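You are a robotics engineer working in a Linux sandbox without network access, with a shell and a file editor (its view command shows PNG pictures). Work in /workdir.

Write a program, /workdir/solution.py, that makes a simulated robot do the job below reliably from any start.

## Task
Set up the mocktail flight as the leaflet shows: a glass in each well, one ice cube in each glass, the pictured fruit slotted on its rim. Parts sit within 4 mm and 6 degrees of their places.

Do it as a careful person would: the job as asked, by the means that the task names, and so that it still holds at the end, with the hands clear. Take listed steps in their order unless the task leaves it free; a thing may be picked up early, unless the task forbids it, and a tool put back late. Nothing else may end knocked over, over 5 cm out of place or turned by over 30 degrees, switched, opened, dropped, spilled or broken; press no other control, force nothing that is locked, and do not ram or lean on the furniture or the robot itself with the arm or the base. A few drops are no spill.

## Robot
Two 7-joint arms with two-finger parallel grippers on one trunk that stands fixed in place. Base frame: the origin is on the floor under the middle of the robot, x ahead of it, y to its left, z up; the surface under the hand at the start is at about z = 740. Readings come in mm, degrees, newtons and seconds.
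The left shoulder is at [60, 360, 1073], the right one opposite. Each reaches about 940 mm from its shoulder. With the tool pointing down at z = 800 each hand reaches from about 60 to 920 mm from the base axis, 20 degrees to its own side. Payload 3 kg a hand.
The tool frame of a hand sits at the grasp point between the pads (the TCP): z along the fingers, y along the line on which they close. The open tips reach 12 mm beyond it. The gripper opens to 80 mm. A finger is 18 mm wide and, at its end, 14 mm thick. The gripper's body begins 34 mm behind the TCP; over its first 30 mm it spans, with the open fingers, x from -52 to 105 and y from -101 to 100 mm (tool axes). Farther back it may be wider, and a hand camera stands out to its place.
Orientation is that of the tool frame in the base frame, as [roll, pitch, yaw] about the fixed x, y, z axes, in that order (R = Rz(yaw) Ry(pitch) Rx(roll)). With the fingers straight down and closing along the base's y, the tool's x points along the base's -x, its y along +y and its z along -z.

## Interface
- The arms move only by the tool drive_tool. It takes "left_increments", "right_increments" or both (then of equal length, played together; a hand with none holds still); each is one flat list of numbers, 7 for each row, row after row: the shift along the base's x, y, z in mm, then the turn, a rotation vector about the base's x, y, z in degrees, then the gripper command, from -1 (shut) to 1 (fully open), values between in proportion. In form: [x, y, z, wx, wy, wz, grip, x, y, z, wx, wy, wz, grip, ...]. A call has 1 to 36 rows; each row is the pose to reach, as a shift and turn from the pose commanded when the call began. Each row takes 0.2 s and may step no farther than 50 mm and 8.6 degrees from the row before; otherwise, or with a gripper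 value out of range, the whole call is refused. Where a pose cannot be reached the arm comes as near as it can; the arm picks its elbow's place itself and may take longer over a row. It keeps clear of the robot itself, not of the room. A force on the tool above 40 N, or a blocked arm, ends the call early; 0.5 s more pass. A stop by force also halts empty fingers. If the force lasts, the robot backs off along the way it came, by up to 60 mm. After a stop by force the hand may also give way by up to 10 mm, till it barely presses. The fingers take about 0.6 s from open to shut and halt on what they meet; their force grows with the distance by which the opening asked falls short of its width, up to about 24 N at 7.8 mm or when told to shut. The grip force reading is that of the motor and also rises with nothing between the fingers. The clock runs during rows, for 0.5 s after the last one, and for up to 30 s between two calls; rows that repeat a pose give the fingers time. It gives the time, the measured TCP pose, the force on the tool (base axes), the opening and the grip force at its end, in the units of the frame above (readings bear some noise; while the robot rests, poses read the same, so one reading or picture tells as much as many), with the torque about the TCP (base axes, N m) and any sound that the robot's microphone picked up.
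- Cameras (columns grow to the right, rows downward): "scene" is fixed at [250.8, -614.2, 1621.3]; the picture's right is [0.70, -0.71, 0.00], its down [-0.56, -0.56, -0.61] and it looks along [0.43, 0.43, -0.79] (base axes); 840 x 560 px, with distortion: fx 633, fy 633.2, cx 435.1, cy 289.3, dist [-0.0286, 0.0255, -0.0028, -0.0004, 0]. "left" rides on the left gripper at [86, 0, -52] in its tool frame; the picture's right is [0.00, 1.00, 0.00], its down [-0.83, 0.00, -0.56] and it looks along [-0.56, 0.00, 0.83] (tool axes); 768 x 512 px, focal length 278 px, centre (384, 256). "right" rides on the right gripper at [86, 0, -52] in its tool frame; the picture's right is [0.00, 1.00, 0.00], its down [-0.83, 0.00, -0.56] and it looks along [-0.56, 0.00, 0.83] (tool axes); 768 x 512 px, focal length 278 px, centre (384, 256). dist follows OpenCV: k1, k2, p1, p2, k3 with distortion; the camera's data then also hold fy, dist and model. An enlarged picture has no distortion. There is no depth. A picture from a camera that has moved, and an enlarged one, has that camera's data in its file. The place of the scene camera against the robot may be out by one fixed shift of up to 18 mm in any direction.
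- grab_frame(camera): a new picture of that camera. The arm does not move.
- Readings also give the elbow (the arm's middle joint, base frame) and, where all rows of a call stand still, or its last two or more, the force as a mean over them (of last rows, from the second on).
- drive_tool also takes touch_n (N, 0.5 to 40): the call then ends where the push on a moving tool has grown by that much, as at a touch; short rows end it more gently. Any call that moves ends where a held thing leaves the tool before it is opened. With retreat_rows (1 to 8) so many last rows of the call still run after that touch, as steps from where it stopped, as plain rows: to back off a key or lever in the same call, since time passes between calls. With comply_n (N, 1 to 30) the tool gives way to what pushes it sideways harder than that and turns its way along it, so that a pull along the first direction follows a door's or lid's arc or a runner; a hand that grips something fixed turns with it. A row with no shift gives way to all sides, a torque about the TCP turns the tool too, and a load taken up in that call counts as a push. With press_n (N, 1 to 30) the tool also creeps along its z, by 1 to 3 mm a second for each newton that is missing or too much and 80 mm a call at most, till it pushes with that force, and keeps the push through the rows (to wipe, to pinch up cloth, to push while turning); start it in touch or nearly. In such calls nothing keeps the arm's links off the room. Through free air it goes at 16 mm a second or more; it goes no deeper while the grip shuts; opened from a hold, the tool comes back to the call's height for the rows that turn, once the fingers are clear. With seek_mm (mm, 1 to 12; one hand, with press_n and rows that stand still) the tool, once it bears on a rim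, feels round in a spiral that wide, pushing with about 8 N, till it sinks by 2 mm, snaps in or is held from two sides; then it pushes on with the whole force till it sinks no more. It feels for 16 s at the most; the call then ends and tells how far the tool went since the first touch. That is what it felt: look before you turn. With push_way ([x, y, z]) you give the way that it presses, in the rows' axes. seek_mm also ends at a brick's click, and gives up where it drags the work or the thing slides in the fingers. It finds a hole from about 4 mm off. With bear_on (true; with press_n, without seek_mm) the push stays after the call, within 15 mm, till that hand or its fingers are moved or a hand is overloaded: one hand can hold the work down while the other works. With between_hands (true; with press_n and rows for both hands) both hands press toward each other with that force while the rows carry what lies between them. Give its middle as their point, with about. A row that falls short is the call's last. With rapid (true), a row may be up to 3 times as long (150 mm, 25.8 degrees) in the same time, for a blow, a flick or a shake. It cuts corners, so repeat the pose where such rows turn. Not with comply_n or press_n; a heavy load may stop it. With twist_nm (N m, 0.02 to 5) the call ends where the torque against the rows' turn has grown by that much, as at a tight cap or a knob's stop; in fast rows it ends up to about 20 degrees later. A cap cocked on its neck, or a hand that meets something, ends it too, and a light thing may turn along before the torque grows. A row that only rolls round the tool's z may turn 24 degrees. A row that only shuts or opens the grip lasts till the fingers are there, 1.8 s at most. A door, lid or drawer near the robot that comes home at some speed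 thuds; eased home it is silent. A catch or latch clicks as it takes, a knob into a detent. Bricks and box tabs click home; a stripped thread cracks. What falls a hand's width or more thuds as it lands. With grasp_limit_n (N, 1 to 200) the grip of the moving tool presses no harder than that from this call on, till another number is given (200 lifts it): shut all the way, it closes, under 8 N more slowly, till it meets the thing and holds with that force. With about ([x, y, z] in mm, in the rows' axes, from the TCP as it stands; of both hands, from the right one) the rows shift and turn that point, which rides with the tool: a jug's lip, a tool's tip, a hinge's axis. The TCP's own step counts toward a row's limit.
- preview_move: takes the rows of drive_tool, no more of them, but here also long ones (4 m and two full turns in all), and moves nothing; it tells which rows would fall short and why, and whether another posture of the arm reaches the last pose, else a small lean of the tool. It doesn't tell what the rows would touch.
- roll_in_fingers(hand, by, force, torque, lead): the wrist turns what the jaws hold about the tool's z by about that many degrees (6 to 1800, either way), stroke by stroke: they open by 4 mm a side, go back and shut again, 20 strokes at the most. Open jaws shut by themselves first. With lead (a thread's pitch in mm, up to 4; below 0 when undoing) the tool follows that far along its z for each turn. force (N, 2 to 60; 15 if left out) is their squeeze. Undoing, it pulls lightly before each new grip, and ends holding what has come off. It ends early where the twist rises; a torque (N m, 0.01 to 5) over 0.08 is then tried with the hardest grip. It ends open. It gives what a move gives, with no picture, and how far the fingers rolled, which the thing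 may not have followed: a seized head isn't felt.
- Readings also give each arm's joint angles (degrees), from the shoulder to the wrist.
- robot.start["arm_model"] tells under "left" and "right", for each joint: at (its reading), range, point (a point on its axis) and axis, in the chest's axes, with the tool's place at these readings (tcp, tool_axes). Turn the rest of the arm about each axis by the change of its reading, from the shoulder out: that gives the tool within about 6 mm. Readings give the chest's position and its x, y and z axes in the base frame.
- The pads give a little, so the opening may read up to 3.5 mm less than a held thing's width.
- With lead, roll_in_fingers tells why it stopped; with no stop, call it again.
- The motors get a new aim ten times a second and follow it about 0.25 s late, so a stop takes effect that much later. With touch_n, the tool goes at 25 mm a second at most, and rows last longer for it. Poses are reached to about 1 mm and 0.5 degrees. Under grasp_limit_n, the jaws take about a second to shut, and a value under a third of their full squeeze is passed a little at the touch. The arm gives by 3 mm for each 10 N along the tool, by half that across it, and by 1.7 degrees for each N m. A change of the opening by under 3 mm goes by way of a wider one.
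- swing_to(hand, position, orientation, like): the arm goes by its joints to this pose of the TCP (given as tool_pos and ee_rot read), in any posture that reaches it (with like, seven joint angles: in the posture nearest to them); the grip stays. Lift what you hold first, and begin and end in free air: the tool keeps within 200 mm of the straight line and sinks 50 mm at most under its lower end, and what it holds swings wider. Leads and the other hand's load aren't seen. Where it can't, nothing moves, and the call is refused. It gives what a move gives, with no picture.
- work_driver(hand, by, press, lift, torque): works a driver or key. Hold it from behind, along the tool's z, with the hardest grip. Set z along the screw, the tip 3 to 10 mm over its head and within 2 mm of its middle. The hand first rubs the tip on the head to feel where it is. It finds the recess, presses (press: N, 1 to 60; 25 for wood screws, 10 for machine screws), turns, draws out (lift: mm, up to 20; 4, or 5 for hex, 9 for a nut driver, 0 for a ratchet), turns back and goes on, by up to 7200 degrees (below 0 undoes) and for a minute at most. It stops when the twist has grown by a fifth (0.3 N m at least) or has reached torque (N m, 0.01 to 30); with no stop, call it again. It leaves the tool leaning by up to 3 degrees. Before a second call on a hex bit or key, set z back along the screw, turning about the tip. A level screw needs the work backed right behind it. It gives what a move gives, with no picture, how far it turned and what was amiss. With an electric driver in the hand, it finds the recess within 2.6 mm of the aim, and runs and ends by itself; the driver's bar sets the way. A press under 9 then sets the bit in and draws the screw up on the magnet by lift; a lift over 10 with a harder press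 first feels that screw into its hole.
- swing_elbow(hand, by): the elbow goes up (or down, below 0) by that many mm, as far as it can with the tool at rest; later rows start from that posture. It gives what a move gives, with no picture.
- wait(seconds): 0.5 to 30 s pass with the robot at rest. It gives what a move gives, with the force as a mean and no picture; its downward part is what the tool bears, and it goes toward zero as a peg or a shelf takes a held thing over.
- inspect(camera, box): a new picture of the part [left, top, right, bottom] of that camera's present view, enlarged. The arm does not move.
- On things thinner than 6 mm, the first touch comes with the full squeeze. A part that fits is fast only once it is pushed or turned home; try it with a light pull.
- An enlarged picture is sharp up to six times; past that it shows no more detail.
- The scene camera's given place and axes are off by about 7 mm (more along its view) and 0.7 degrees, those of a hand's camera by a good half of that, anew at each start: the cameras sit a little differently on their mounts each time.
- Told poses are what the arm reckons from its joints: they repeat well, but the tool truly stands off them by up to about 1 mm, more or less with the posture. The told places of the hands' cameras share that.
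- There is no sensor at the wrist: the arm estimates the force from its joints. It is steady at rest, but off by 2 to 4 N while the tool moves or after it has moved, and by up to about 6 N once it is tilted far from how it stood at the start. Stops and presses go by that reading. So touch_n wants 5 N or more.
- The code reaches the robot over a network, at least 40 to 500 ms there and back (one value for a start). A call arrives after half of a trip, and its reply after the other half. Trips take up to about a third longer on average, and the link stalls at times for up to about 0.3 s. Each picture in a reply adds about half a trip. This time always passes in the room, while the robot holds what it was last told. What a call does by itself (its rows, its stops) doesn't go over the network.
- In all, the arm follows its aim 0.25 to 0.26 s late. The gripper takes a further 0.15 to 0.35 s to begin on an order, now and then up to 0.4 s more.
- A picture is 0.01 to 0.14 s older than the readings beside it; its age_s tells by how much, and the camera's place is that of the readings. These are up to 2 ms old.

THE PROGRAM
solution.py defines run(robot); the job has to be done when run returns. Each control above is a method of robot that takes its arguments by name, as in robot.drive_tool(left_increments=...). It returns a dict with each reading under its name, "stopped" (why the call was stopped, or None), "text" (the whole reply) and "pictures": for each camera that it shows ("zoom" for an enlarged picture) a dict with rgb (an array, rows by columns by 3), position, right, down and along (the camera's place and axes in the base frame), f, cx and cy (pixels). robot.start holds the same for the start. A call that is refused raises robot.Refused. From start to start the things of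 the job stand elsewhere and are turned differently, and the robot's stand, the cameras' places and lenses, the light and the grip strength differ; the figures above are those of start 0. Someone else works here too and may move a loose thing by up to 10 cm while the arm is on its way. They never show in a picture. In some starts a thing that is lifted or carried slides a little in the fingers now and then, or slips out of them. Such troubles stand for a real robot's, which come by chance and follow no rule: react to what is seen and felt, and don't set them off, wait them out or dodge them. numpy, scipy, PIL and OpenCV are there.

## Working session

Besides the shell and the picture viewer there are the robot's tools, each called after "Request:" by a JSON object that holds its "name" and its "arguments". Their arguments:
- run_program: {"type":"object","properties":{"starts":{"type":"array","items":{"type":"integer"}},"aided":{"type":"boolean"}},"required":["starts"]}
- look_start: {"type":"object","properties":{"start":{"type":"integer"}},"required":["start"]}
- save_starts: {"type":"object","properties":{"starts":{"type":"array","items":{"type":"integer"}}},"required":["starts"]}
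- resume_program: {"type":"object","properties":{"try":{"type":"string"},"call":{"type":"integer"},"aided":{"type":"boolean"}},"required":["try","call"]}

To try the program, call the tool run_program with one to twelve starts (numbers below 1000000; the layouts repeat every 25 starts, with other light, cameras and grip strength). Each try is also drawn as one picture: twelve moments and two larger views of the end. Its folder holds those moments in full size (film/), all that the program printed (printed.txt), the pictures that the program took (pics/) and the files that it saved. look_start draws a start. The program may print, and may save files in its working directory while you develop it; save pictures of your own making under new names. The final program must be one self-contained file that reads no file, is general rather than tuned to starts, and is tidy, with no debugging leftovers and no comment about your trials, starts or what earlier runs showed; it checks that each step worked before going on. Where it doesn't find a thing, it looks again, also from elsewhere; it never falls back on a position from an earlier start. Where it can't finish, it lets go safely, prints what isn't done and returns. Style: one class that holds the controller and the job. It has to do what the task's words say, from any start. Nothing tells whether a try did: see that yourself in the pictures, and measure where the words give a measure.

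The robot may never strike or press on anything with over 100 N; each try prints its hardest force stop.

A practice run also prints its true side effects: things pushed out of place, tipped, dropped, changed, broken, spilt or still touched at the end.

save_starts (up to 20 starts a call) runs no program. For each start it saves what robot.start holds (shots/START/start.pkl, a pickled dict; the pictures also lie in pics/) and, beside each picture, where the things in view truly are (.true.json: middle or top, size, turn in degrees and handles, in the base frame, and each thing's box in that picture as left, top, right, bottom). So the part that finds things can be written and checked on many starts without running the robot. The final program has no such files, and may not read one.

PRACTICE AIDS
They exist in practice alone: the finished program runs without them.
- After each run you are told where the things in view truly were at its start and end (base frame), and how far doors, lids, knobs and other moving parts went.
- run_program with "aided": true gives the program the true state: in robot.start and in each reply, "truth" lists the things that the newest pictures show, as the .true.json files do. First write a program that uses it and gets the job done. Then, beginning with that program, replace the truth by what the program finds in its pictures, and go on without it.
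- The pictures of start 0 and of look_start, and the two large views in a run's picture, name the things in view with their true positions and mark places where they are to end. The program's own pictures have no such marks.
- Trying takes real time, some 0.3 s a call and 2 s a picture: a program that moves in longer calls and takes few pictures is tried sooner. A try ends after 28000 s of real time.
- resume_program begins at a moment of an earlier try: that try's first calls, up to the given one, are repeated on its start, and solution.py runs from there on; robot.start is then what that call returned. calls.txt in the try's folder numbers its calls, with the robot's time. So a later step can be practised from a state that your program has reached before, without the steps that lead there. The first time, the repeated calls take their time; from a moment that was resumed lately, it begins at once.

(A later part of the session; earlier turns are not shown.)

```bash
cd /workdir; ls; ls dev; wc dev/p*.py; cat dev/mk.sh; cat dev/p0_head.py dev/p1_move.py
```

```text
__pycache__
bak
bak2
dev
pics
runs
shots
solution.py
start0
tmp
ba.py
base.py
cd.py
cg.py
dbg.py
e1.py
e2.py
e3.py
e4.py
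ed.py
ev.py
evs.py
fk.py
ld.py
lg.py
mk.sh
mont.py
p0_head.py
p1_move.py
p2_see.py
p3_plan.py
p4_job.py
rs.py
rt.py
sl.py
sm.py
sv.py
tp.py
tplan.py
truth.py
util.py
x1.py
x2.py
x3.py
xs.py
   168    918   6961 dev/p0_head.py
   155   1000   8706 dev/p1_move.py
   586   4004  34654 dev/p2_see.py
   440   3320  27301 dev/p3_plan.py
   552   2935  28228 dev/p4_job.py
  1901  12177 105850 total
#!/bin/sh
cd /workdir; cat dev/p[0-9]_*.py > solution.py
for f in "$@"; do cat dev/$f.py >> solution.py; done
python3 -m py_compile solution.py && wc -l solution.py
"""Sets up the mocktail flight: glasses into the wells, an ice cube into each, fruit onto the rims.

Lengths are in mm and angles in degrees, in the base frame. The hands work leaning
forward with their cameras on top, which lets them reach the wells and see straight down.
"""
from itertools import product
from types import SimpleNamespace as Record

import cv2
import numpy as np
from scipy.ndimage import gaussian_filter, gaussian_filter1d, maximum_filter
from scipy.spatial.transform import Rotation

UP = np.array([0.0, 0.0, 1.0])
SIDE = {"right": -1, "left": 1}

# The arms.
SHOULDER = np.array([60.0, 360.0, 1073.0])
UPPER_ARM, FOREARM, FOREARM_KINK = 326.6, 392.8, 12.1
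HAND_LENGTH, WRIST_OFFSET, WRIST_RADIUS, CAMERA_PLACE = 207.0, 88.0, 60.0, np.array([86.0, 0.0, -52.0])
TILTS, STRAY_TILTS = (0, 6, 12, 18, 24, 29, 34, 38, 42), range(-30, 49, 6)
# The hands look from these (x, y, heading and tilt), and wait near the last.
STATIONS = ((770, 420, 14, 34), (760, 120, -8, 34), (650, 140, -10, 20), (590, 260, 0, 6), (680, 460, 18, 18))
# What it costs to set a part down on its way, and to slide a cube first, against tight or strained grips.
RELAY_COST, SLIDE_COST = 4.0, 1.0

# The table and what stands on it. The board's x runs away from its handle, the rack's along its fins.
TABLE, TABLE_HUE = 740.0, (0.85, 1.0, 1.14)
MAP_X, MAP_Y, MAP_CELL = (440, 1120), (-860, 860), 2.0
BOARD_HALF, HANDLE_HALF, BOARD_TOP = (270.0, 58.0), (37.5, 17.0), TABLE + 20
WELL_PITCH, WELL_Y, WELL_RADIUS, WELL_FLOOR, PICTURE_Y = 88.0, 19.0, 23.1, TABLE + 12, -27.0
RACK_HALF, RACK_TOP, FIN_TOP, FIN_YS, FIN_HALF = (60.0, 120.0), TABLE + 8, TABLE + 48, (85, 0, -85), 55.0
TRAY_HALF, TRAY_FLOOR, TRAY_TOP = (90.0, 62.0), TABLE + 4, TABLE + 14

# The parts. A glass's origin is the middle of its rim, a cube's its middle, and a
# fruit's the end of its slot, with x square to its faces and the slot opening downward.
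GLASS_HEIGHT, GLASS_RADIUS, GLASS_DEPTH, RIM_RADII = 75.0, 25.5, 64.0, (23.15, 25.4)
GLASS_PROFILE = ((25.4, 0), (25.0, -25), (23.8, -50), (21.4, -63), (22.0, -75))  # radius and height
CUBE_HALF, CUBE_ROUNDING = np.array([11.0, 11.0, 10.0]), 3.0
FRUIT_HALF_THICKNESS, FRUIT_SEAT = 4.0, 23.4
FRUITS = {  # in the order of their pictures, from the board's handle on; colours as hue, saturation and value
    "lime": Record(radius=23.0, wedge=False, peel=(105, 0.58, 0.58), flesh=(72, 0.48, 0.55)),
    "watermelon": Record(radius=25.5, wedge=True, peel=(123, 0.36, 0.50), flesh=(3, 0.64, 0.58)),
    "lemon": Record(radius=25.0, wedge=False, peel=(51, 0.80, 0.87), flesh=(50, 0.52, 0.65)),
    "kiwi": Record(radius=22.0, wedge=False, peel=(28, 0.43, 0.55), flesh=(86, 0.63, 0.48)),
    "orange": Record(radius=28.0, wedge=False, peel=(30, 0.75, 0.92), flesh=(30, 0.70, 0.72)),
    "pineapple": Record(radius=25.5, wedge=True, peel=(39, 0.52, 0.50), flesh=(44, 0.60, 0.64)),
}
KINDS = ("glass", "cube", *FRUITS)
GRIP_FORCE, FRUIT_GRIP_FORCE, FULL_FORCE = {"glass": 12, "cube": 7, "kiwi": 1}, 5, 200
# How far off its place a part may sit and how far turned, and from where on it is set right.
ASKED_FIT, AIMED_FIT, FRUIT_AIMED_FIT = (4.0, 6.0), {"glass": (3.5, 6.0), "cube": (3.4, 4.0)}, (2.7, 3.5)
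# From these leans a glass on the table and a fruit on a fin still swing upright by themselves.
GLASS_RIGHTING_LEAN, FRUIT_RIGHTING_LEAN = 27.0, 45.0
ROCKING_ANGLES = (9.0, 13.0)  # ice begins to slide in a glass between these
LEAFLET_STEPS = ("glass", "cube", ("lime", "watermelon", "lemon"), ("kiwi", "orange", "pineapple"))

# How the colour changes from outside a curve to inside it.
ANY, LIGHTER, DARKER, WARMER = (0, 0, 0), (0.58, 0.58, 0.58), (-0.58, -0.58, -0.58), (0.7, 0, -0.7)


def turn(vector):
    return Rotation.from_rotvec(vector, degrees=True).as_matrix()


def turn_vector(matrix):
    return Rotation.from_matrix(matrix).as_rotvec(degrees=True)


def yawed(angle):
    return turn(UP * angle)


def yaw_of(rot):
    """Heading of a frame, from its y axis, which stays level when the frame leans forward."""
    return np.degrees(np.arctan2(-rot[0, 1], rot[1, 1]))


def heading_of(vector):
    return np.degrees(np.arctan2(vector[1], vector[0]))


def lean_of(rot):
    return np.degrees(np.arccos(np.clip(rot[2, 2], -1, 1)))


def is_fallen(part):
    return part.kind != "cube" and lean_of(part.rot) > 15


def wrap(angle, period):
    return (angle + period / 2) % period - period / 2


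def leaning(heading, lean, roll=0):
    """The orientation of a part whose foot is swung toward the heading by lean, after a roll about its x."""
    return yawed(heading) @ turn([0, -lean, 0]) @ turn([roll, 0, 0])


def tool_rot(heading, tilt):
    """Fingers down, leaning toward the heading by tilt, closing on a level line."""
    return leaning(heading, tilt, 180)


def at_height(point, z):
    return np.array([point[0], point[1], z], float)


def apart(a, b):
    return float(np.hypot(a[0] - b[0], a[1] - b[1]))


def unit(vectors):
    return vectors / (np.linalg.norm(vectors, axis=-1, keepdims=True) + 1e-9)


def lattice(*axes):
    return np.array(list(product(*axes)), float)


def thing_at(kind, pos, yaw=0.0):
    return Record(kind=kind, pos=np.array(pos, float), rot=yawed(yaw), quality=0.0, well=None)


def middle_of(part):
    return to_world(part, UP * (-GLASS_HEIGHT / 2 if part.kind == "glass" else -3))


def part_round(kind, middle, rot):
    return Record(kind=kind, pos=middle - middle_of(Record(kind=kind, pos=0, rot=rot)), rot=rot, quality=0.0, well=None)


def to_world(frame, points):
    return np.asarray(points, float) @ frame.rot.T + frame.pos


def to_local(frame, points):
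    return (np.asarray(points, float) - frame.pos) @ frame.rot


def placed_in(frame, thing):
    return Record(kind=thing.kind, pos=to_world(frame, thing.pos), rot=frame.rot @ thing.rot)


def seen_from(frame, thing):
    return Record(kind=thing.kind, pos=to_local(frame, thing.pos), rot=frame.rot.T @ thing.rot)


def circle(centre, radius, count=32):
    angles = np.arange(count) * 2 * np.pi / count
    return np.array(centre, float) + radius * np.stack([np.cos(angles), np.sin(angles), 0 * angles], 1)


def curve(corners, tint, spacing=2.5, closed=True):
    """Rows of point, tangent and tint along a polyline that has its inside to the left, as seen."""
    corners = np.asarray(corners, float)
    sides = np.diff(np.vstack([corners, corners[:1]]) if closed else corners, axis=0)
    counts = np.maximum(1, np.round(np.linalg.norm(sides, axis=1) / spacing)).astype(int)
    side = np.repeat(np.arange(len(sides)), counts)
    share = (np.arange(len(side)) - (np.cumsum(counts) - counts)[side] + 0.5) / counts[side]
    return np.hstack([corners[side] + share[:, None] * sides[side], unit(sides)[side], np.tile(tint, (len(side), 1))])


def sample(image, pixels):
    pixels = np.asarray(pixels, np.float32)
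    return cv2.remap(image, pixels[..., 0], pixels[..., 1], cv2.INTER_LINEAR, borderMode=cv2.BORDER_REPLICATE)



class FlightBuilder:
    """The controller of the two arms, and the job. A step that doesn't work out raises RuntimeError."""

    def __init__(self, robot):
        self.robot, self.state = robot, robot.start
        self.aim = {hand: self.tool(hand) for hand in SIDE}
        self.opening = {hand: 80.0 for hand in SIDE}
        self.held = {hand: None for hand in SIDE}  # in the tool's frame
        self.span = {}  # how wide each load is between the fingers
        self.unreached = {hand: [] for hand in SIDE}  # poses of which the arms have fallen short
        self.way_back = {}  # where each hand took its load from, and with which grip
        self.mount = {hand: self.mount_of(hand, robot.start["pictures"][hand]) for hand in SIDE}
        self.camera_fix = {hand: np.zeros(6) for hand in SIDE}
        self.body = self.body_points()
        self.board = self.rack = self.tray = self.leaflet = self.table = None
        self.rounds, self.troubled = 0, False
        self.loose = []  # parts that wait
        self.placed, self.sound = set(), set()  # kind and well of the parts that are in place, and seen to sit well
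        self.astray = set()  # kinds of which a part was lost on the way

    # ---------------------------------------------------------------- moving

    def tool(self, hand):
        return Record(pos=np.array(self.state[hand + "_tool_pos"], float),
                      rot=Rotation.from_euler("xyz", self.state[hand + "_ee_rot"], degrees=True).as_matrix())

    def mount_of(self, hand, picture):
        axes = np.array([picture["right"], picture["down"], picture["along"]], float)
        return Record(pos=CAMERA_PLACE, rot=self.tool(hand).rot.T @ axes.T, f=picture["f"],
                      size=np.array(np.shape(picture["rgb"])[1::-1], float))

    @staticmethod
    def winding(hand, rot):
        """The heading, counted so that the wrist can go from any value to any other."""
        return 70 * SIDE[hand] + wrap(yaw_of(rot) + 180 - 70 * SIDE[hand], 360)

    def line(self, hand, start, end, step):
        """One pose for each row on the straight way between two poses."""
        swing = self.winding(hand, end.rot) - self.winding(hand, start.rot)
        rest = turn_vector(yawed(-swing) @ end.rot @ start.rot.T)
        count = 1 + int(max(np.linalg.norm(end.pos - start.pos) / step, np.hypot(swing, np.linalg.norm(rest)) / 4.8))
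        return [Record(pos=start.pos + share * (end.pos - start.pos),
                       rot=yawed(share * swing) @ turn(share * rest) @ start.rot)
                for share in np.arange(1, count + 1) / count]

    def drive(self, paths, **options):
        """Plays each hand's poses, and tells whether it got to their end."""
        for first in range(0, max(map(len, paths.values())), 36):
            rows = {}
            for hand, path in paths.items():
                aim, part = self.aim[hand], path[first:first + 36]
                grip = self.opening[hand] / 40 - 1
                rows[hand + "_increments"] = [float(value) for pose in part for value in
                                              (*(pose.pos - aim.pos), *turn_vector(pose.rot @ aim.rot.T), grip)]
                self.aim[hand] = part[-1]
            self.state = self.robot.drive_tool(**rows, **options)
            arrived = not self.state["stopped"]
            for hand in paths:
                aim, tool = self.aim[hand], self.tool(hand)
                shift, twist = tool.pos - aim.pos, turn_vector(tool.rot @ aim.rot.T)
                arrived &= np.linalg.norm(shift) < 6 and np.linalg.norm(twist) < 4
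                self.aim[hand] = Record(pos=aim.pos + 0.3 * shift, rot=turn(0.3 * twist) @ aim.rot) if arrived else tool
                if not (arrived or self.state["stopped"]):
                    self.unreached[hand].append(aim)
            if not arrived:
                for hand in paths:
                    self.check_hold(hand, settle=True)
                return False
        return True

    def holds(self, hand):
        return min(0.72 * self.span[hand], self.span[hand] - 4) < self.state[hand + "_grip_width"] < self.span[hand] + 1.5

    def check_hold(self, hand, settle=False):
        """Makes sure that the hand still has its load, after a stop by giving the fingers time to shut."""
        if self.held[hand] and settle:
            state = self.robot.drive_tool(**{hand + "_increments": [0, 0, 0, 0, 0, 0, -1] * 8})
            self.state = {**state, "stopped": self.state["stopped"]}
        if self.held[hand] and not self.holds(hand):
            kind, self.held[hand] = self.held[hand].kind, None
            self.astray.add(kind)
            raise RuntimeError(f"the {kind} slipped out of the fingers")

    def try_move(self, hand, pos, rot=None, step=30, **options):
        end = Record(pos=np.array(pos, float), rot=self.aim[hand].rot if rot is None else rot)
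        return self.drive({hand: self.line(hand, self.aim[hand], end, step)}, **options)

    def move(self, hand, pos, rot=None, step=30, **options):
        if not self.try_move(hand, pos, rot, step, **options):
            raise RuntimeError(f"the {hand} hand did not get there ({self.state['stopped'] or 'out of reach'})")

    def home_in(self, hand, pos, rot, point, heights):
        """Sinks through these heights over a pose, steering by the readings so that a point of the tool keeps over its aim."""
        self.move(hand, pos + heights[0] * UP, rot, step=5)
        for height in heights[1:]:
            aim, tool = self.aim[hand], self.tool(hand)
            miss = pos + rot @ point - to_world(tool, point)
            self.move(hand, at_height(aim.pos + 0.8 * miss, pos[2] + height), rot, step=1)

    def follow(self, hand, path, **options):
        """Plays a long path, with a second go at its end if the arm falls a little short of that."""
        if self.drive({hand: path}, **options):
            return
        end = path[-1]
        if self.state["stopped"] or apart(self.aim[hand].pos, end.pos) > 20 or not self.try_move(hand, end.pos, end.rot, step=5):
            raise RuntimeError(f"the {hand} hand did not get there ({self.state['stopped'] or 'out of reach'})")

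    def travel(self, hand, pos, rot):
        """Goes up clear of everything, across, and down to the pose."""
        start, height = self.aim[hand], self.cruise(hand)
        stops = [start, Record(pos=at_height(start.pos, max(height, start.pos[2])), rot=start.rot),
                 Record(pos=at_height(pos, max(height, pos[2])), rot=rot), Record(pos=np.array(pos, float), rot=rot)]
        steps = (18, 30 if self.held[hand] else 45, 22)
        path = [pose for a, b, step in zip(stops, stops[1:], steps) for pose in (*self.line(hand, a, b, step), b)]
        self.follow(hand, path, **({} if self.held[hand] else {"grasp_limit_n": FULL_FORCE}))

    def convey(self, hand, pos, rot):
        self.follow(hand, self.low_path(hand, Record(pos=pos, rot=rot)))

    def cruise(self, hand):
        """The height at which the tool and its load pass over all that stands on the table."""
        top = WELL_FLOOR + GLASS_HEIGHT + (25 if any(kind in FRUITS for kind, _ in self.placed) else 0)
        held = self.held[hand]
        hang = -(to_world(held, self.corners(held.kind)) @ self.aim[hand].rot[2]).min() if held else 0
        return top + max(hang, 15) + 14

    def set_opening(self, hand, opening, rows=2, **options):
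        self.opening[hand] = min(opening, 80.0)
        self.drive({hand: [self.aim[hand]] * rows}, **options)
        return self.state[hand + "_grip_width"]

    @staticmethod
    def station(hand, x, y, heading, tilt):
        return np.array([x, y * SIDE[hand], TABLE + 230]), tool_rot(heading * SIDE[hand], tilt)

    def swing_home(self, hand):
        """Takes the arm by its joints to its working posture: elbow up, camera on top."""
        pos, rot = self.station(hand, *STATIONS[-1])
        angles = Rotation.from_matrix(rot).as_euler("xyz", degrees=True)
        self.state = self.robot.swing_to(hand=hand, position=pos.tolist(), orientation=angles.tolist(),
                                         like=[-10, 15, 0, 130, 0, 20, -180])
        self.aim[hand] = self.tool(hand)

    def park(self, hand):
        """Takes the hand to its end of the table."""
        x, y, heading, tilt = STATIONS[-1]
        farther = 0 if self.table is None else np.clip(max(SIDE[hand] * self.table[:, 1]) - 125 - y, 0, 120)
        pos, rot = self.station(hand, x, y + farther, heading + farther / 15, tilt)
        if np.linalg.norm(self.aim[hand].pos - pos) > 10:
            self.travel(hand, pos, rot)

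    def make_way_for(self, hand):
        self.park("left" if hand == "right" else "right")
```

```bash
cd /workdir; cat dev/p4_job.py
```

```text
    # ---------------------------------------------------------------- taking stock

    def look_round(self):
        """Views of the whole table from both hands, each time from somewhat other places."""
        aside = yawed(137 * self.rounds)[:, 0] * [18, 35, 0] * (self.rounds > 0)
        self.rounds += 1
        views = []
        for hand in SIDE:
            self.make_way_for(hand)
            self.opening[hand] = 6.0
            for station in STATIONS:
                pos, rot = self.station(hand, *station)
                self.travel(hand, pos + aside, rot)
                views.append(self.balanced(self.look(hand)))
        return views

    def get_ready(self):
        """Takes up the working posture, corrects the cameras and notes what is on the table."""
        pads = []
        for hand in SIDE:
            self.swing_home(hand)
        for hand in SIDE:
            self.opening[hand] = 80.0
            self.travel(hand, *self.station(hand, *STATIONS[0]))
            pads.append(self.look(hand, at=self.tool(hand).pos))
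            self.calibrate_on_pads(pads[-1])
        views = self.look_for_board()
        self.calibrate_on_board(views, [self.remade(view) for view in pads])
        self.survey([self.balanced(self.remade(view)) for view in views])

    def look_for_board(self):
        for _ in range(3):
            views = self.look_round()
            board = self.find_board(views)
            if board:
                self.board = board
                return views
        raise RuntimeError("the board is not to be seen")

    def wanted(self, kind):
        return (1 if kind in FRUITS else 6) - sum(other == kind for other, _ in self.placed)

    def waiting(self, kind):
        return [part for part in self.loose if part.kind == kind]

    def forget(self, part):
        self.loose = [other for other in self.loose if other is not part]

    def note_parts(self, views):
        self.find_furnishings(views)
        glasses = [self.well(index) for kind, index in self.placed if kind == "glass"]
        found = [part for part in self.find_glasses(views) + self.find_cubes(views) + self.find_fruits(views)
                 if all(apart(part.pos, glass) > 30 for glass in glasses)]
        self.loose = [part for kind in KINDS for part in [part for part in found if part.kind == kind][:self.wanted(kind)]]

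    def missing(self):
        return [kind for kind in KINDS if len(self.waiting(kind)) < self.wanted(kind)]

    def note_strays(self, views, kinds):
        for kind in self.missing():
            if kind in kinds and kind != "cube" and (stray := self.find_stray(views, kind)):
                self.loose.append(stray)
                self.astray.add(kind)

    def survey(self, views):
        self.note_parts(views)
        self.note_strays(views, self.astray)
        if self.missing():
            views = views + self.look_round()
            self.note_parts(views)
            self.note_strays(views, KINDS)

    def examine(self, part):
        """Looks closely at a stray part from all sides, and notes how it lies."""
        middle, views = middle_of(part), []
        hand = min(SIDE, key=lambda hand: apart(SHOULDER * [1, SIDE[hand], 1], middle))
        self.make_way_for(hand)
        self.opening[hand] = 80.0
        for eye in circle(middle, 110, 4):
            rots = [tool_rot(0, tilt) for tilt in TILTS if tilt < 25 or eye[0] < middle[0] + 50]
            poses = [(at_height(eye - rot @ CAMERA_PLACE, self.cruise(hand) + 10), rot) for rot in rots[::-1]]
            pose = min(poses, key=lambda pose: self.strain(hand, *pose))
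            if self.strain(hand, *pose) < np.inf:
                self.travel(hand, *pose)
                views.append(self.look(hand, at=middle))
        self.forget(part)
        found = self.find_stray(views, part.kind) if views else None
        if not found:
            raise RuntimeError(f"the {part.kind} is not where it was")
        self.loose.append(found if is_fallen(found) else thing_at(found.kind, found.pos, yaw_of(found.rot)))

    def check_board(self, view):
        fits = [self.fit(view, self.board, within, spread=(9, 9, 3, 0.01, 0.01, 2)) for within in (0, 7)]
        board = fits[1] if fits[1].quality > fits[0].quality + 0.03 else fits[0]
        if board.quality < 0.45:
            raise RuntimeError("the board is not where it was")
        self.board = board

    def locate(self, view, part):
        """The part as a close view shows it, or None if it isn't there. A cube may lie on any face."""
        yaws = {"glass": (0,), "cube": range(-90, 90, 10)}.get(part.kind, range(-16, 17, 4))
        guesses = [part]
        if part.kind == "cube":
            guesses = [Record(kind="cube", pos=part.pos, rot=yawed(yaw_of(part.rot)) @ turn([0, tip, 0])) for tip in (0, 90)]
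        fits = [self.fit(view, guess, within=7, yaws=yaws, spread=(20, 20, 3, 0.01, 0.01, 20)) for guess in guesses]
        found = max(fits, key=lambda fit: fit.quality - 0.02 * (lean_of(fit.rot) > 45))
        found.well = part.well
        return found if found.quality > 0.72 else None

    def check_waiting_glasses(self, hand):
        """Makes sure that the waiting glasses in view stand where they did, as loads pass between them."""
        view = self.look(hand)
        for glass in self.standing_glasses():
            if self.shown(view, circle(glass.pos, 30)).all() and self.fit(view, glass, within=7).quality < 0.58:
                raise RuntimeError("a glass is not where it was")

    def standing_glasses(self):
        return [glass for glass in self.waiting("glass") if not is_fallen(glass)]

    def spot(self, hand, part):
        found = self.locate(self.look(hand, at=part.pos), part)
        if not found:
            raise RuntimeError(f"the {part.kind} is not where it was")
        return found

    # ---------------------------------------------------------------- handling parts

    def approach(self, part, grip):
        """Goes over the part and looks at it once more."""
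        hand = grip.hand
        self.make_way_for(hand)
        self.opening[hand] = min(self.width_of(part.kind) + 26, 80.0)
        self.travel(hand, at_height(part.pos, self.cruise(hand)), tool_rot(grip.heading, grip.tilt))
        found = self.spot(hand, part)
        if part.kind == "cube":
            self.move(hand, found.pos + 48 * UP, step=15)
            found = self.spot(hand, found)
        if len(self.standing_glasses()) > 1:
            self.check_waiting_glasses(hand)
        return found

    def look_over_way(self, part, grip, place):
        """Looks from above at the way from a part to its place, while there are glasses that may have been moved into it."""
        if len(self.standing_glasses()) > 1 and apart(part.pos, place.pos) > 150:
            hand, (x, y, _) = grip.hand, (part.pos + place.pos) / 2
            self.make_way_for(hand)
            self.travel(hand, *self.station(hand, min(x - 60, 690), np.clip(y * SIDE[hand], 0, 400), 0, 18))
            self.check_waiting_glasses(hand)

    def shut_on(self, hand, kind, width):
        self.span[hand] = width
        self.set_opening(hand, 0.0, rows=7, grasp_limit_n=GRIP_FORCE.get(kind, FRUIT_GRIP_FORCE))
        if self.state["stopped"]:
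            self.set_opening(hand, 0.0, rows=7)
        if not self.holds(hand):
            raise RuntimeError(f"the fingers missed the {kind}")

    def grasp(self, part, grip):
        hand, kind, found = grip.hand, part.kind, self.approach(part, grip)
        heading = grip.heading + (kind != "glass") * wrap(yaw_of(found.rot) - yaw_of(part.rot), 90)
        rot = tool_rot(heading, grip.tilt)
        self.set_opening(hand, grip.opening)
        self.move(hand, at_height(found.pos, self.block_of(found)[6] + 20), rot, step=8)
        self.move(hand, found.pos + grip.rise * UP, rot, step=5, touch_n=9)
        self.shut_on(hand, kind, self.width_of(kind))
        gripped = thing_at(kind, found.pos - (found.pos - self.tool(hand).pos) @ rot[:, 1] * rot[:, 1], heading)
        gripped.well = part.well
        self.held[hand], self.way_back[hand] = seen_from(self.tool(hand), gripped), (gripped, grip)

    def slide_cube(self, cube, grip, place):
        """Draws a cube along with the fingertips pressing lightly on its top."""
        hand, found = grip.hand, self.approach(cube, grip)
        level = self.ground(found.pos) + 2 * abs(found.rot[2]) @ CUBE_HALF - CUBE_HALF[2] + grip.rise
        self.set_opening(hand, grip.opening, rows=4)
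        self.move(hand, at_height(found.pos, level + 5), step=5)
        unloaded = self.state[hand + "_contact_force"][2]
        for depth in (2, 3, 4):
            self.move(hand, at_height(found.pos, level - depth), step=2)
            if self.state[hand + "_contact_force"][2] > unloaded + 3.5:
                break
        self.move(hand, at_height(place.pos, self.aim[hand].pos[2]), step=3)
        self.move(hand, self.aim[hand].pos + 8 * UP, step=3)
        self.opening[hand] = 60.0
        self.move(hand, place.pos + 60 * UP, step=8)
        vars(cube).update(vars(self.spot(hand, place)))

    def pick_up(self, part, grip):
        self.grasp(part, grip)
        self.forget(part)
        self.move(grip.hand, self.aim[grip.hand].pos + 36 * UP, step=8)

    def load_shown(self, view):
        """The held part as the view shows it, or None."""
        part = placed_in(view.tool, self.held[view.hand])
        squash, twist = min(1.0, (view.width + 0.3) / self.width_of(part.kind)), 0.01 if part.kind == "glass" else 3
        for within, sunk in ((2, 0), (8, 0), (8, 6), (8, 12), (15, 0)):
            guess = Record(kind=part.kind, pos=part.pos - sunk * UP, rot=part.rot)
            found = self.fit(view, guess, within, spread=(3, 3, 3, 3, 3, twist), squash=squash)
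            if lean_of(part.rot.T @ found.rot) < (4.5 if part.kind == "cube" else 2.5):
                found = self.fit(view, guess, within, spread=(3, 3, 3, 0.01, 0.01, twist), squash=squash)
            if found.quality > 0.75 and abs(to_local(view.tool, found.pos)[1]) < 1.2:
                return found
        return None

    def look_at_load(self, hand):
        """Notes how the part lies in the fingers now, if need be against another background; returns the view without it."""
        start = self.aim[hand]
        self.check_hold(hand)
        for higher in (0, 35, 65):
            if higher:
                self.move(hand, start.pos + higher * UP, step=12)
            view = self.look(hand, at=self.tool(hand).pos - 25 * UP, zoom=1.7)
            found = self.load_shown(view)
            if found:
                self.held[hand] = seen_from(view.tool, found)
                if higher:
                    self.move(hand, start.pos, step=12)
                return self.without(view, to_world(found, self.corners(found.kind)))
        raise RuntimeError("it lies badly in the fingers")

    def tool_for(self, hand, place, grip, above=0.0):
        """The tool's position and orientation that bring the held part so far above a place."""
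        held = self.held[hand]
        heading = grip.heading + (place.kind != "glass") * wrap(yaw_of(place.rot) - grip.heading, 90)
        rot = yawed(heading - yaw_of(place.rot)) @ place.rot @ held.rot.T
        return place.pos + above * UP - rot @ held.pos, rot

    def place_shown(self, view, kind, index):
        """The place of a part at a well, going by the board and the glass as the view shows them."""
        self.check_board(view)
        place, glass = self.place_for(kind, index), self.place_for("glass", index)
        if kind != "glass":
            found = self.locate(view, glass)
            if not found:
                self.placed.discard(("glass", index))
                self.astray.add("glass")
                raise RuntimeError("the glass is not to be seen in its well")
            place.pos += found.pos - glass.pos
        return place

    def lower(self, place, grip):
        """Lowers the held part till it is seated or the fingers are just over the rim; tells whether it got there."""
        hand, kind = grip.hand, place.kind
        pos, rot = self.tool_for(hand, place, grip, -2 if kind == "glass" else 0.5)
        if place.well is not None and kind != "glass":
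            rim = place.pos[2] + (GLASS_DEPTH - CUBE_HALF[2]) * (kind == "cube")
            pos[2] = max(pos[2], rim + self.fingertip_drop(rot, grip.opening) + 1)
        foot = to_world(self.held[hand], -GLASS_HEIGHT * (kind == "glass") * UP)
        self.home_in(hand, pos, rot, foot, (18, 16, 14.5, 13) if kind == "glass" else (11, 8, 5.5, 4))
        self.try_move(hand, at_height(self.aim[hand].pos, pos[2]), step=3, touch_n=6)
        return self.tool(hand).pos[2] < pos[2] + 6

    def let_go(self, hand):
        self.held[hand] = None
        self.set_opening(hand, max(self.span[hand] + 9, 24), rows=4)
        self.move(hand, at_height(self.aim[hand].pos, max(self.cruise(hand), self.aim[hand].pos[2] + 30)), step=10)

    def over(self, place, grip):
        """The pose from which the held part and its place are both in view."""
        heights = {"glass": 22, "cube": 20 if place.well is None else 76}
        return self.tool_for(grip.hand, place, grip, heights.get(place.kind, 40))

    def put_down(self, place, grip):
        """Seats the held part, beginning over its place."""
        for _ in range(3):
            view = self.look_at_load(grip.hand)
            if place.well is not None:
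                place = self.place_shown(view, place.kind, place.well)
            if self.lower(place, grip):
                if place.well is not None:
                    self.placed.add((place.kind, place.well))
                self.let_go(grip.hand)
                return
            self.move(grip.hand, *self.over(place, grip), step=8)
        raise RuntimeError("it does not go down into its place")

    def shift_stray(self, part):
        """Takes a stray part as it lies, turns it and sets it down."""
        move = self.plan_stray(part)
        grip, place, hand, pose = move.grip, move.place, move.grip.hand, move.grip.pose
        self.make_way_for(hand)
        self.opening[hand] = grip.opening
        self.travel(hand, pose.pos + 45 * UP, pose.rot)
        self.home_in(hand, pose.pos, pose.rot, np.zeros(3), (36, 34, 32))
        self.try_move(hand, at_height(self.aim[hand].pos, pose.pos[2]), step=4, touch_n=7)
        self.shut_on(hand, place.kind, grip.width)
        origin = Record(**vars(placed_in(pose, grip.held)), well=None)
        self.held[hand] = seen_from(self.tool(hand), origin)
        self.forget(part)
        self.way_back[hand] = origin, Record(hand=hand, heading=yaw_of(origin.rot))
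        put = Record(hand=hand, heading=yaw_of(place.rot))
        pos, rot = self.over(place, put)
        self.move(hand, at_height(pose.pos, max(pose.pos[2] + 36, pos[2])), step=8)
        self.convey(hand, pos, rot)
        if not self.lower(place, put):
            raise RuntimeError("it does not go down into its place")
        self.let_go(hand)
        if place.kind == "glass" and lean_of(place.rot) < GLASS_RIGHTING_LEAN:
            place = thing_at("glass", at_height(to_world(place, -GLASS_HEIGHT * UP), TABLE + GLASS_HEIGHT))
        self.loose.append(place)

    def inspect_place(self, kind, index):
        """Looks straight down at a well; gives the part seen there, or None, and its place."""
        place = self.place_for(kind, index)
        poses = [(hand, at_height(place.pos - rot @ self.mount[hand].pos, self.cruise(hand) + 6), rot)
                 for hand in SIDE for rot in (tool_rot(yaw_of(place.rot), 34),)]
        hand, pos, rot = min(poses, key=lambda pose: self.strain(*pose) + apart(self.aim[pose[0]].pos, pose[1]) / 100)
        self.make_way_for(hand)
        self.opening[hand] = 80.0
        self.travel(hand, pos, rot)
        view = self.look(hand, at=place.pos)
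        self.check_board(view)
        found = self.locate(view, self.place_for(kind, index))
        if not found or (kind == "cube" and not self.is_icy(view, found)):
            self.placed.discard((kind, index))
            return None, self.place_shown(view, kind, index)
        self.placed.add((kind, index))
        self.loose = [part for part in self.loose if apart(part.pos, found.pos) > 20]
        if kind in FRUITS:
            view = self.without(view, to_world(found, self.corners(kind)))
        return found, self.place_shown(view, kind, index)

    def way_to(self, part, place):
        """The level shift that takes a part to its place. The rim holds a fruit's slot, so that it can only be off along the rim."""
        way = at_height(place.pos - part.pos, 0)
        return way @ place.rot[:, 0] * place.rot[:, 0] if part.kind in FRUITS and np.linalg.norm(way) < 6 else way

    def misfit(self, part, place):
        """How far a part sits from its place, going by its glass or by its well, and by how much it has to be turned."""
        shift = max(np.linalg.norm(self.way_to(part, aim)) for aim in (place, self.place_for(part.kind, place.well)))
        return np.array([shift, (part.kind != "glass") * wrap(yaw_of(place.rot) - yaw_of(part.rot), 90)])

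    def grip_in_place(self, part):
        """The best grip on a part at its well. The farther the hand leans, the better its camera sees into the glass."""
        grips = self.all_grips(part, self.obstacles(but=part), "pick")
        if not grips:
            raise RuntimeError("no hand has room to set it right")
        return min(grips, key=lambda grip: grip.cost - grip.tilt / 8 + apart(self.aim[grip.hand].pos, part.pos) / 200)

    def turn_glass(self, glass, angle):
        """Turns a glass in its well, and with it the cube."""
        grip, angle = self.grip_to_turn(glass, angle)
        self.grasp(glass, grip)
        glass, turned = self.way_back[grip.hand][0], Record(**{**vars(grip), "heading": grip.heading + angle})
        for hold, above in ((grip, 2.5), (turned, 2.5), (turned, 0)):
            self.move(grip.hand, *self.tool_for(grip.hand, glass, hold, above), step=2)
        self.let_go(grip.hand)

    def reseat_glass(self, glass, rock=False):
        grip, place = self.grip_in_place(glass), self.place_for("glass", glass.well)
        self.pick_up(glass, grip)
        if rock:
            self.rock_glass(grip)
        self.move(grip.hand, *self.over(place, grip), step=8)
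        self.put_down(place, grip)

    def rock_glass(self, grip):
        """Tips the held glass for a moment, again and again, till the cube in it has slid to the middle."""
        hand, rot = grip.hand, self.aim[grip.hand].rot
        angle, steepest = ROCKING_ANGLES
        pos = min((self.aim[hand].pos + [-back, 0, 10] for back in (0, 25, 50)),
                  key=lambda pos: max(self.strain(hand, pos, rot @ turn([0, tip, 0])) for tip in (-11, 11)))
        self.move(hand, pos, step=8)
        self.look_at_load(hand)
        middle = placed_in(self.held[hand], thing_at("cube", (CUBE_HALF[2] - GLASS_DEPTH) * UP))
        before = None
        for _ in range(12):
            place = placed_in(self.tool(hand), middle)
            way = at_height(place.pos - self.spot(hand, thing_at("cube", place.pos)).pos, 0)
            if np.linalg.norm(way) < 1.4:
                return
            if before is not None:
                slid = np.linalg.norm(way - before)
                angle = min(steepest, angle + (0.6 if slid < 0.9 else -0.6 if slid > 2.6 else 0))
            axis, before = angle * np.cross(UP, unit(way)), way
            if not self.drive({hand: [Record(pos=pos, rot=turn(axis * share / 3) @ rot) for share in (1, 2, 3, 3, 2, 1, 0)]}):
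                raise RuntimeError("the glass cannot be rocked")

    def straighten_fruit(self, fruit, place):
        """Takes a fruit that sits askew on its rim by its shoulders and sets it right."""
        grip = self.grip_in_place(fruit)
        grip.rise = max(grip.rise, self.fingertip_drop(tool_rot(0, grip.tilt)) + 1.5)
        self.grasp(fruit, grip)
        aim, angle = self.aim[grip.hand], self.misfit(fruit, place)[1]
        self.move(grip.hand, aim.pos + self.way_to(fruit, place) + 0.5 * UP, yawed(angle) @ aim.rot, step=1)
        self.let_go(grip.hand)

    # ---------------------------------------------------------------- the job

    def recover(self):
        """After a mishap: puts back what is held, lifts the hands clear and takes stock anew."""
        for hand in SIDE:
            if self.held[hand]:
                self.put_back(hand)
            elif self.aim[hand].pos[2] < TABLE + 140:
                self.set_opening(hand, max(self.opening[hand], self.state[hand + "_grip_width"] + 8), rows=4)
            self.try_move(hand, at_height(self.aim[hand].pos, max(self.aim[hand].pos[2], TABLE + 200)), step=12)
        for hand in SIDE:
            if self.state[hand + "_joint angles"][1] < 0:
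                self.swing_home(hand)

    def put_back(self, hand):
        """Returns the held part to where it came from or, failing that, sets it down where it is."""
        place, grip = self.way_back[hand]
        pos, rot = self.tool_for(hand, place, grip, 40)
        try:
            if apart(pos, self.aim[hand].pos) > 8:
                self.travel(hand, pos, rot)
            self.lower(place, grip)
        except RuntimeError:
            if not self.held[hand]:
                raise
            self.try_move(hand, at_height(self.aim[hand].pos, TABLE + 16), step=5, touch_n=6)
        self.let_go(hand)

    def attempt(self, name, step, *arguments):
        """Carries out a step of the job, and after a mishap tries it again from a new look at the table."""
        for _ in range(4):
            try:
                if self.troubled:
                    self.recover()
                    if self.table is not None:
                        self.survey(self.look_for_board())
                    self.troubled = False
                step(*arguments)
                return True
            except (RuntimeError, ValueError, self.robot.Refused) as trouble:
                print(f"{name}: {trouble}")
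                self.troubled = True
        return False

    def carry(self, plan):
        part = plan.part
        for leg, place in plan.way:
            self.look_over_way(part, leg.pick, place)
            self.pick_up(part, leg.pick)
            self.convey(leg.put.hand, *self.over(place, leg.put))
            self.put_down(place, leg.put)
            if place.well is None:
                part = self.spot(leg.put.hand, place)
                self.loose.append(part)

    def ready(self, kind):
        """The waiting parts of a kind that can be taken in the usual way. If there is none, a stray one is stood up."""
        for _ in range(4):
            if not self.waiting(kind):
                raise RuntimeError("none is to be seen")
            if kind in self.astray and (kind in FRUITS or all(map(is_fallen, self.waiting(kind)))):
                self.examine(self.waiting(kind)[0])
            parts = [part for part in self.waiting(kind) if not is_fallen(part)]
            if parts and (kind not in FRUITS or self.grips(parts[0], self.obstacles(but=parts[0]), "pick")):
                return parts
            self.shift_stray(self.waiting(kind)[0])
        raise RuntimeError("it cannot be stood up")

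    def fetch(self, kind, index):
        """Brings a part to its well, unless one has come to be there by a mishap."""
        if kind in self.astray and self.inspect_place(kind, index)[0]:
            return
        if not self.placed and self.reach_cost(0) == np.inf:
            self.bring_board_in_reach()
        parts = self.ready(kind)
        if kind == "cube" and (slide := self.plan_slide(parts)):
            self.slide_cube(slide.part, slide.grip, slide.place)
        self.carry(self.plan(parts, self.place_for(kind, index)))

    def serve(self, kind, index):
        """Sees to it that a part is at its well, looks how it sits there and sets it right."""
        if kind != "glass" and ("glass", index) not in self.placed:
            self.serve("glass", index)
        if (kind, index) not in self.placed:
            self.fetch(kind, index)
        for tried in range(6):
            self.sound.discard((kind, index))
            part, place = self.inspect_place(kind, index)
            if not part:
                self.astray.add(kind)
                raise RuntimeError("it did not stay in its place")
            misfit = self.misfit(part, place)
            off_place, askew = abs(misfit) > (AIMED_FIT.get(kind, FRUIT_AIMED_FIT) if tried < 3 else ASKED_FIT)
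            if not (off_place or askew):
                self.sound.add((kind, index))
                return
            if kind in FRUITS:
                self.straighten_fruit(part, place)
            elif kind == "glass":
                self.reseat_glass(part)
            elif off_place:
                self.reseat_glass(self.place_for("glass", index), rock=True)
            else:
                self.turn_glass(self.place_for("glass", index), misfit[1])
        raise RuntimeError("it will not sit straight")

    def pull_board(self, web, grip, pull):
        """Draws the board toward the robot, pinching the web between two wells."""
        hand, rot = grip.hand, tool_rot(grip.heading, grip.tilt)
        self.make_way_for(hand)
        self.opening[hand] = grip.opening
        self.travel(hand, web.pos + 45 * UP, rot)
        web = seen_from(self.board, web)
        self.check_board(self.look(hand))
        self.move(hand, to_world(self.board, web.pos) + grip.rise * UP, step=5, touch_n=7)
        if abs(self.set_opening(hand, 0.0, rows=6, grasp_limit_n=FULL_FORCE) - self.width_of("web")) > 6:
            raise RuntimeError("the fingers missed the board")
        self.move(hand, self.aim[hand].pos - [pull + 3, 0, 0], step=3)
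        self.set_opening(hand, grip.opening, rows=4)
        self.move(hand, at_height(self.aim[hand].pos, self.cruise(hand)), step=12)

    def bring_board_in_reach(self):
        for _ in range(3):
            pull = self.pull_needed()
            if not pull:
                return
            plan = self.plan_pull(pull)
            while in_the_way := [part for part in self.loose if self.is_near(part, plan.swept, 5)]:
                self.carry(self.plan_aside(in_the_way, plan.swept))
            self.pull_board(plan.web, plan.grip, pull)
            self.survey(self.look_for_board())

    def order_of(self, step):
        """Kind and well of the parts of a step, in such an order that little is carried over other things."""
        if step in ("glass", "cube"):
            source = np.mean([part.pos for part in self.waiting(step)] or [self.board.pos], axis=0)
            return [(step, index) for index in sorted(range(6), key=lambda index: -apart(self.well(index), source))]
        nearness = {part.kind: part.pos[0] for part in self.loose}
        return [(kind, list(FRUITS).index(kind)) for kind in sorted(step, key=lambda kind: nearness.get(kind, 0))]

    def withdraw(self):
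        self.recover()
        for hand in SIDE:
            self.park(hand)

    def build(self):
        if self.attempt("looking round", self.get_ready):
            self.attempt("board", self.bring_board_in_reach)
            for step in LEAFLET_STEPS:
                for kind, index in self.order_of(step):
                    if kind == "glass" or ("glass", index) in self.placed:
                        self.attempt(f"{kind} for well {index + 1}", self.serve, kind, index)
            for index, kind in enumerate(FRUITS):
                if (kind, index) in self.sound:
                    self.attempt(f"last look at well {index + 1}", self.serve, kind, index)
        self.troubled = False
        if not self.attempt("clearing the hands", self.withdraw):
            print("Not done: the hands are not clear.")
        undone = [f"{kind} for well {index + 1}" for index, fruit in enumerate(FRUITS)
                  for kind in ("glass", "cube", fruit) if (kind, index) not in self.sound & self.placed]
        print("Not done: " + ", ".join(undone) + "." if undone else "The flight is set up.")


def run(robot):
    FlightBuilder(robot).build()
```

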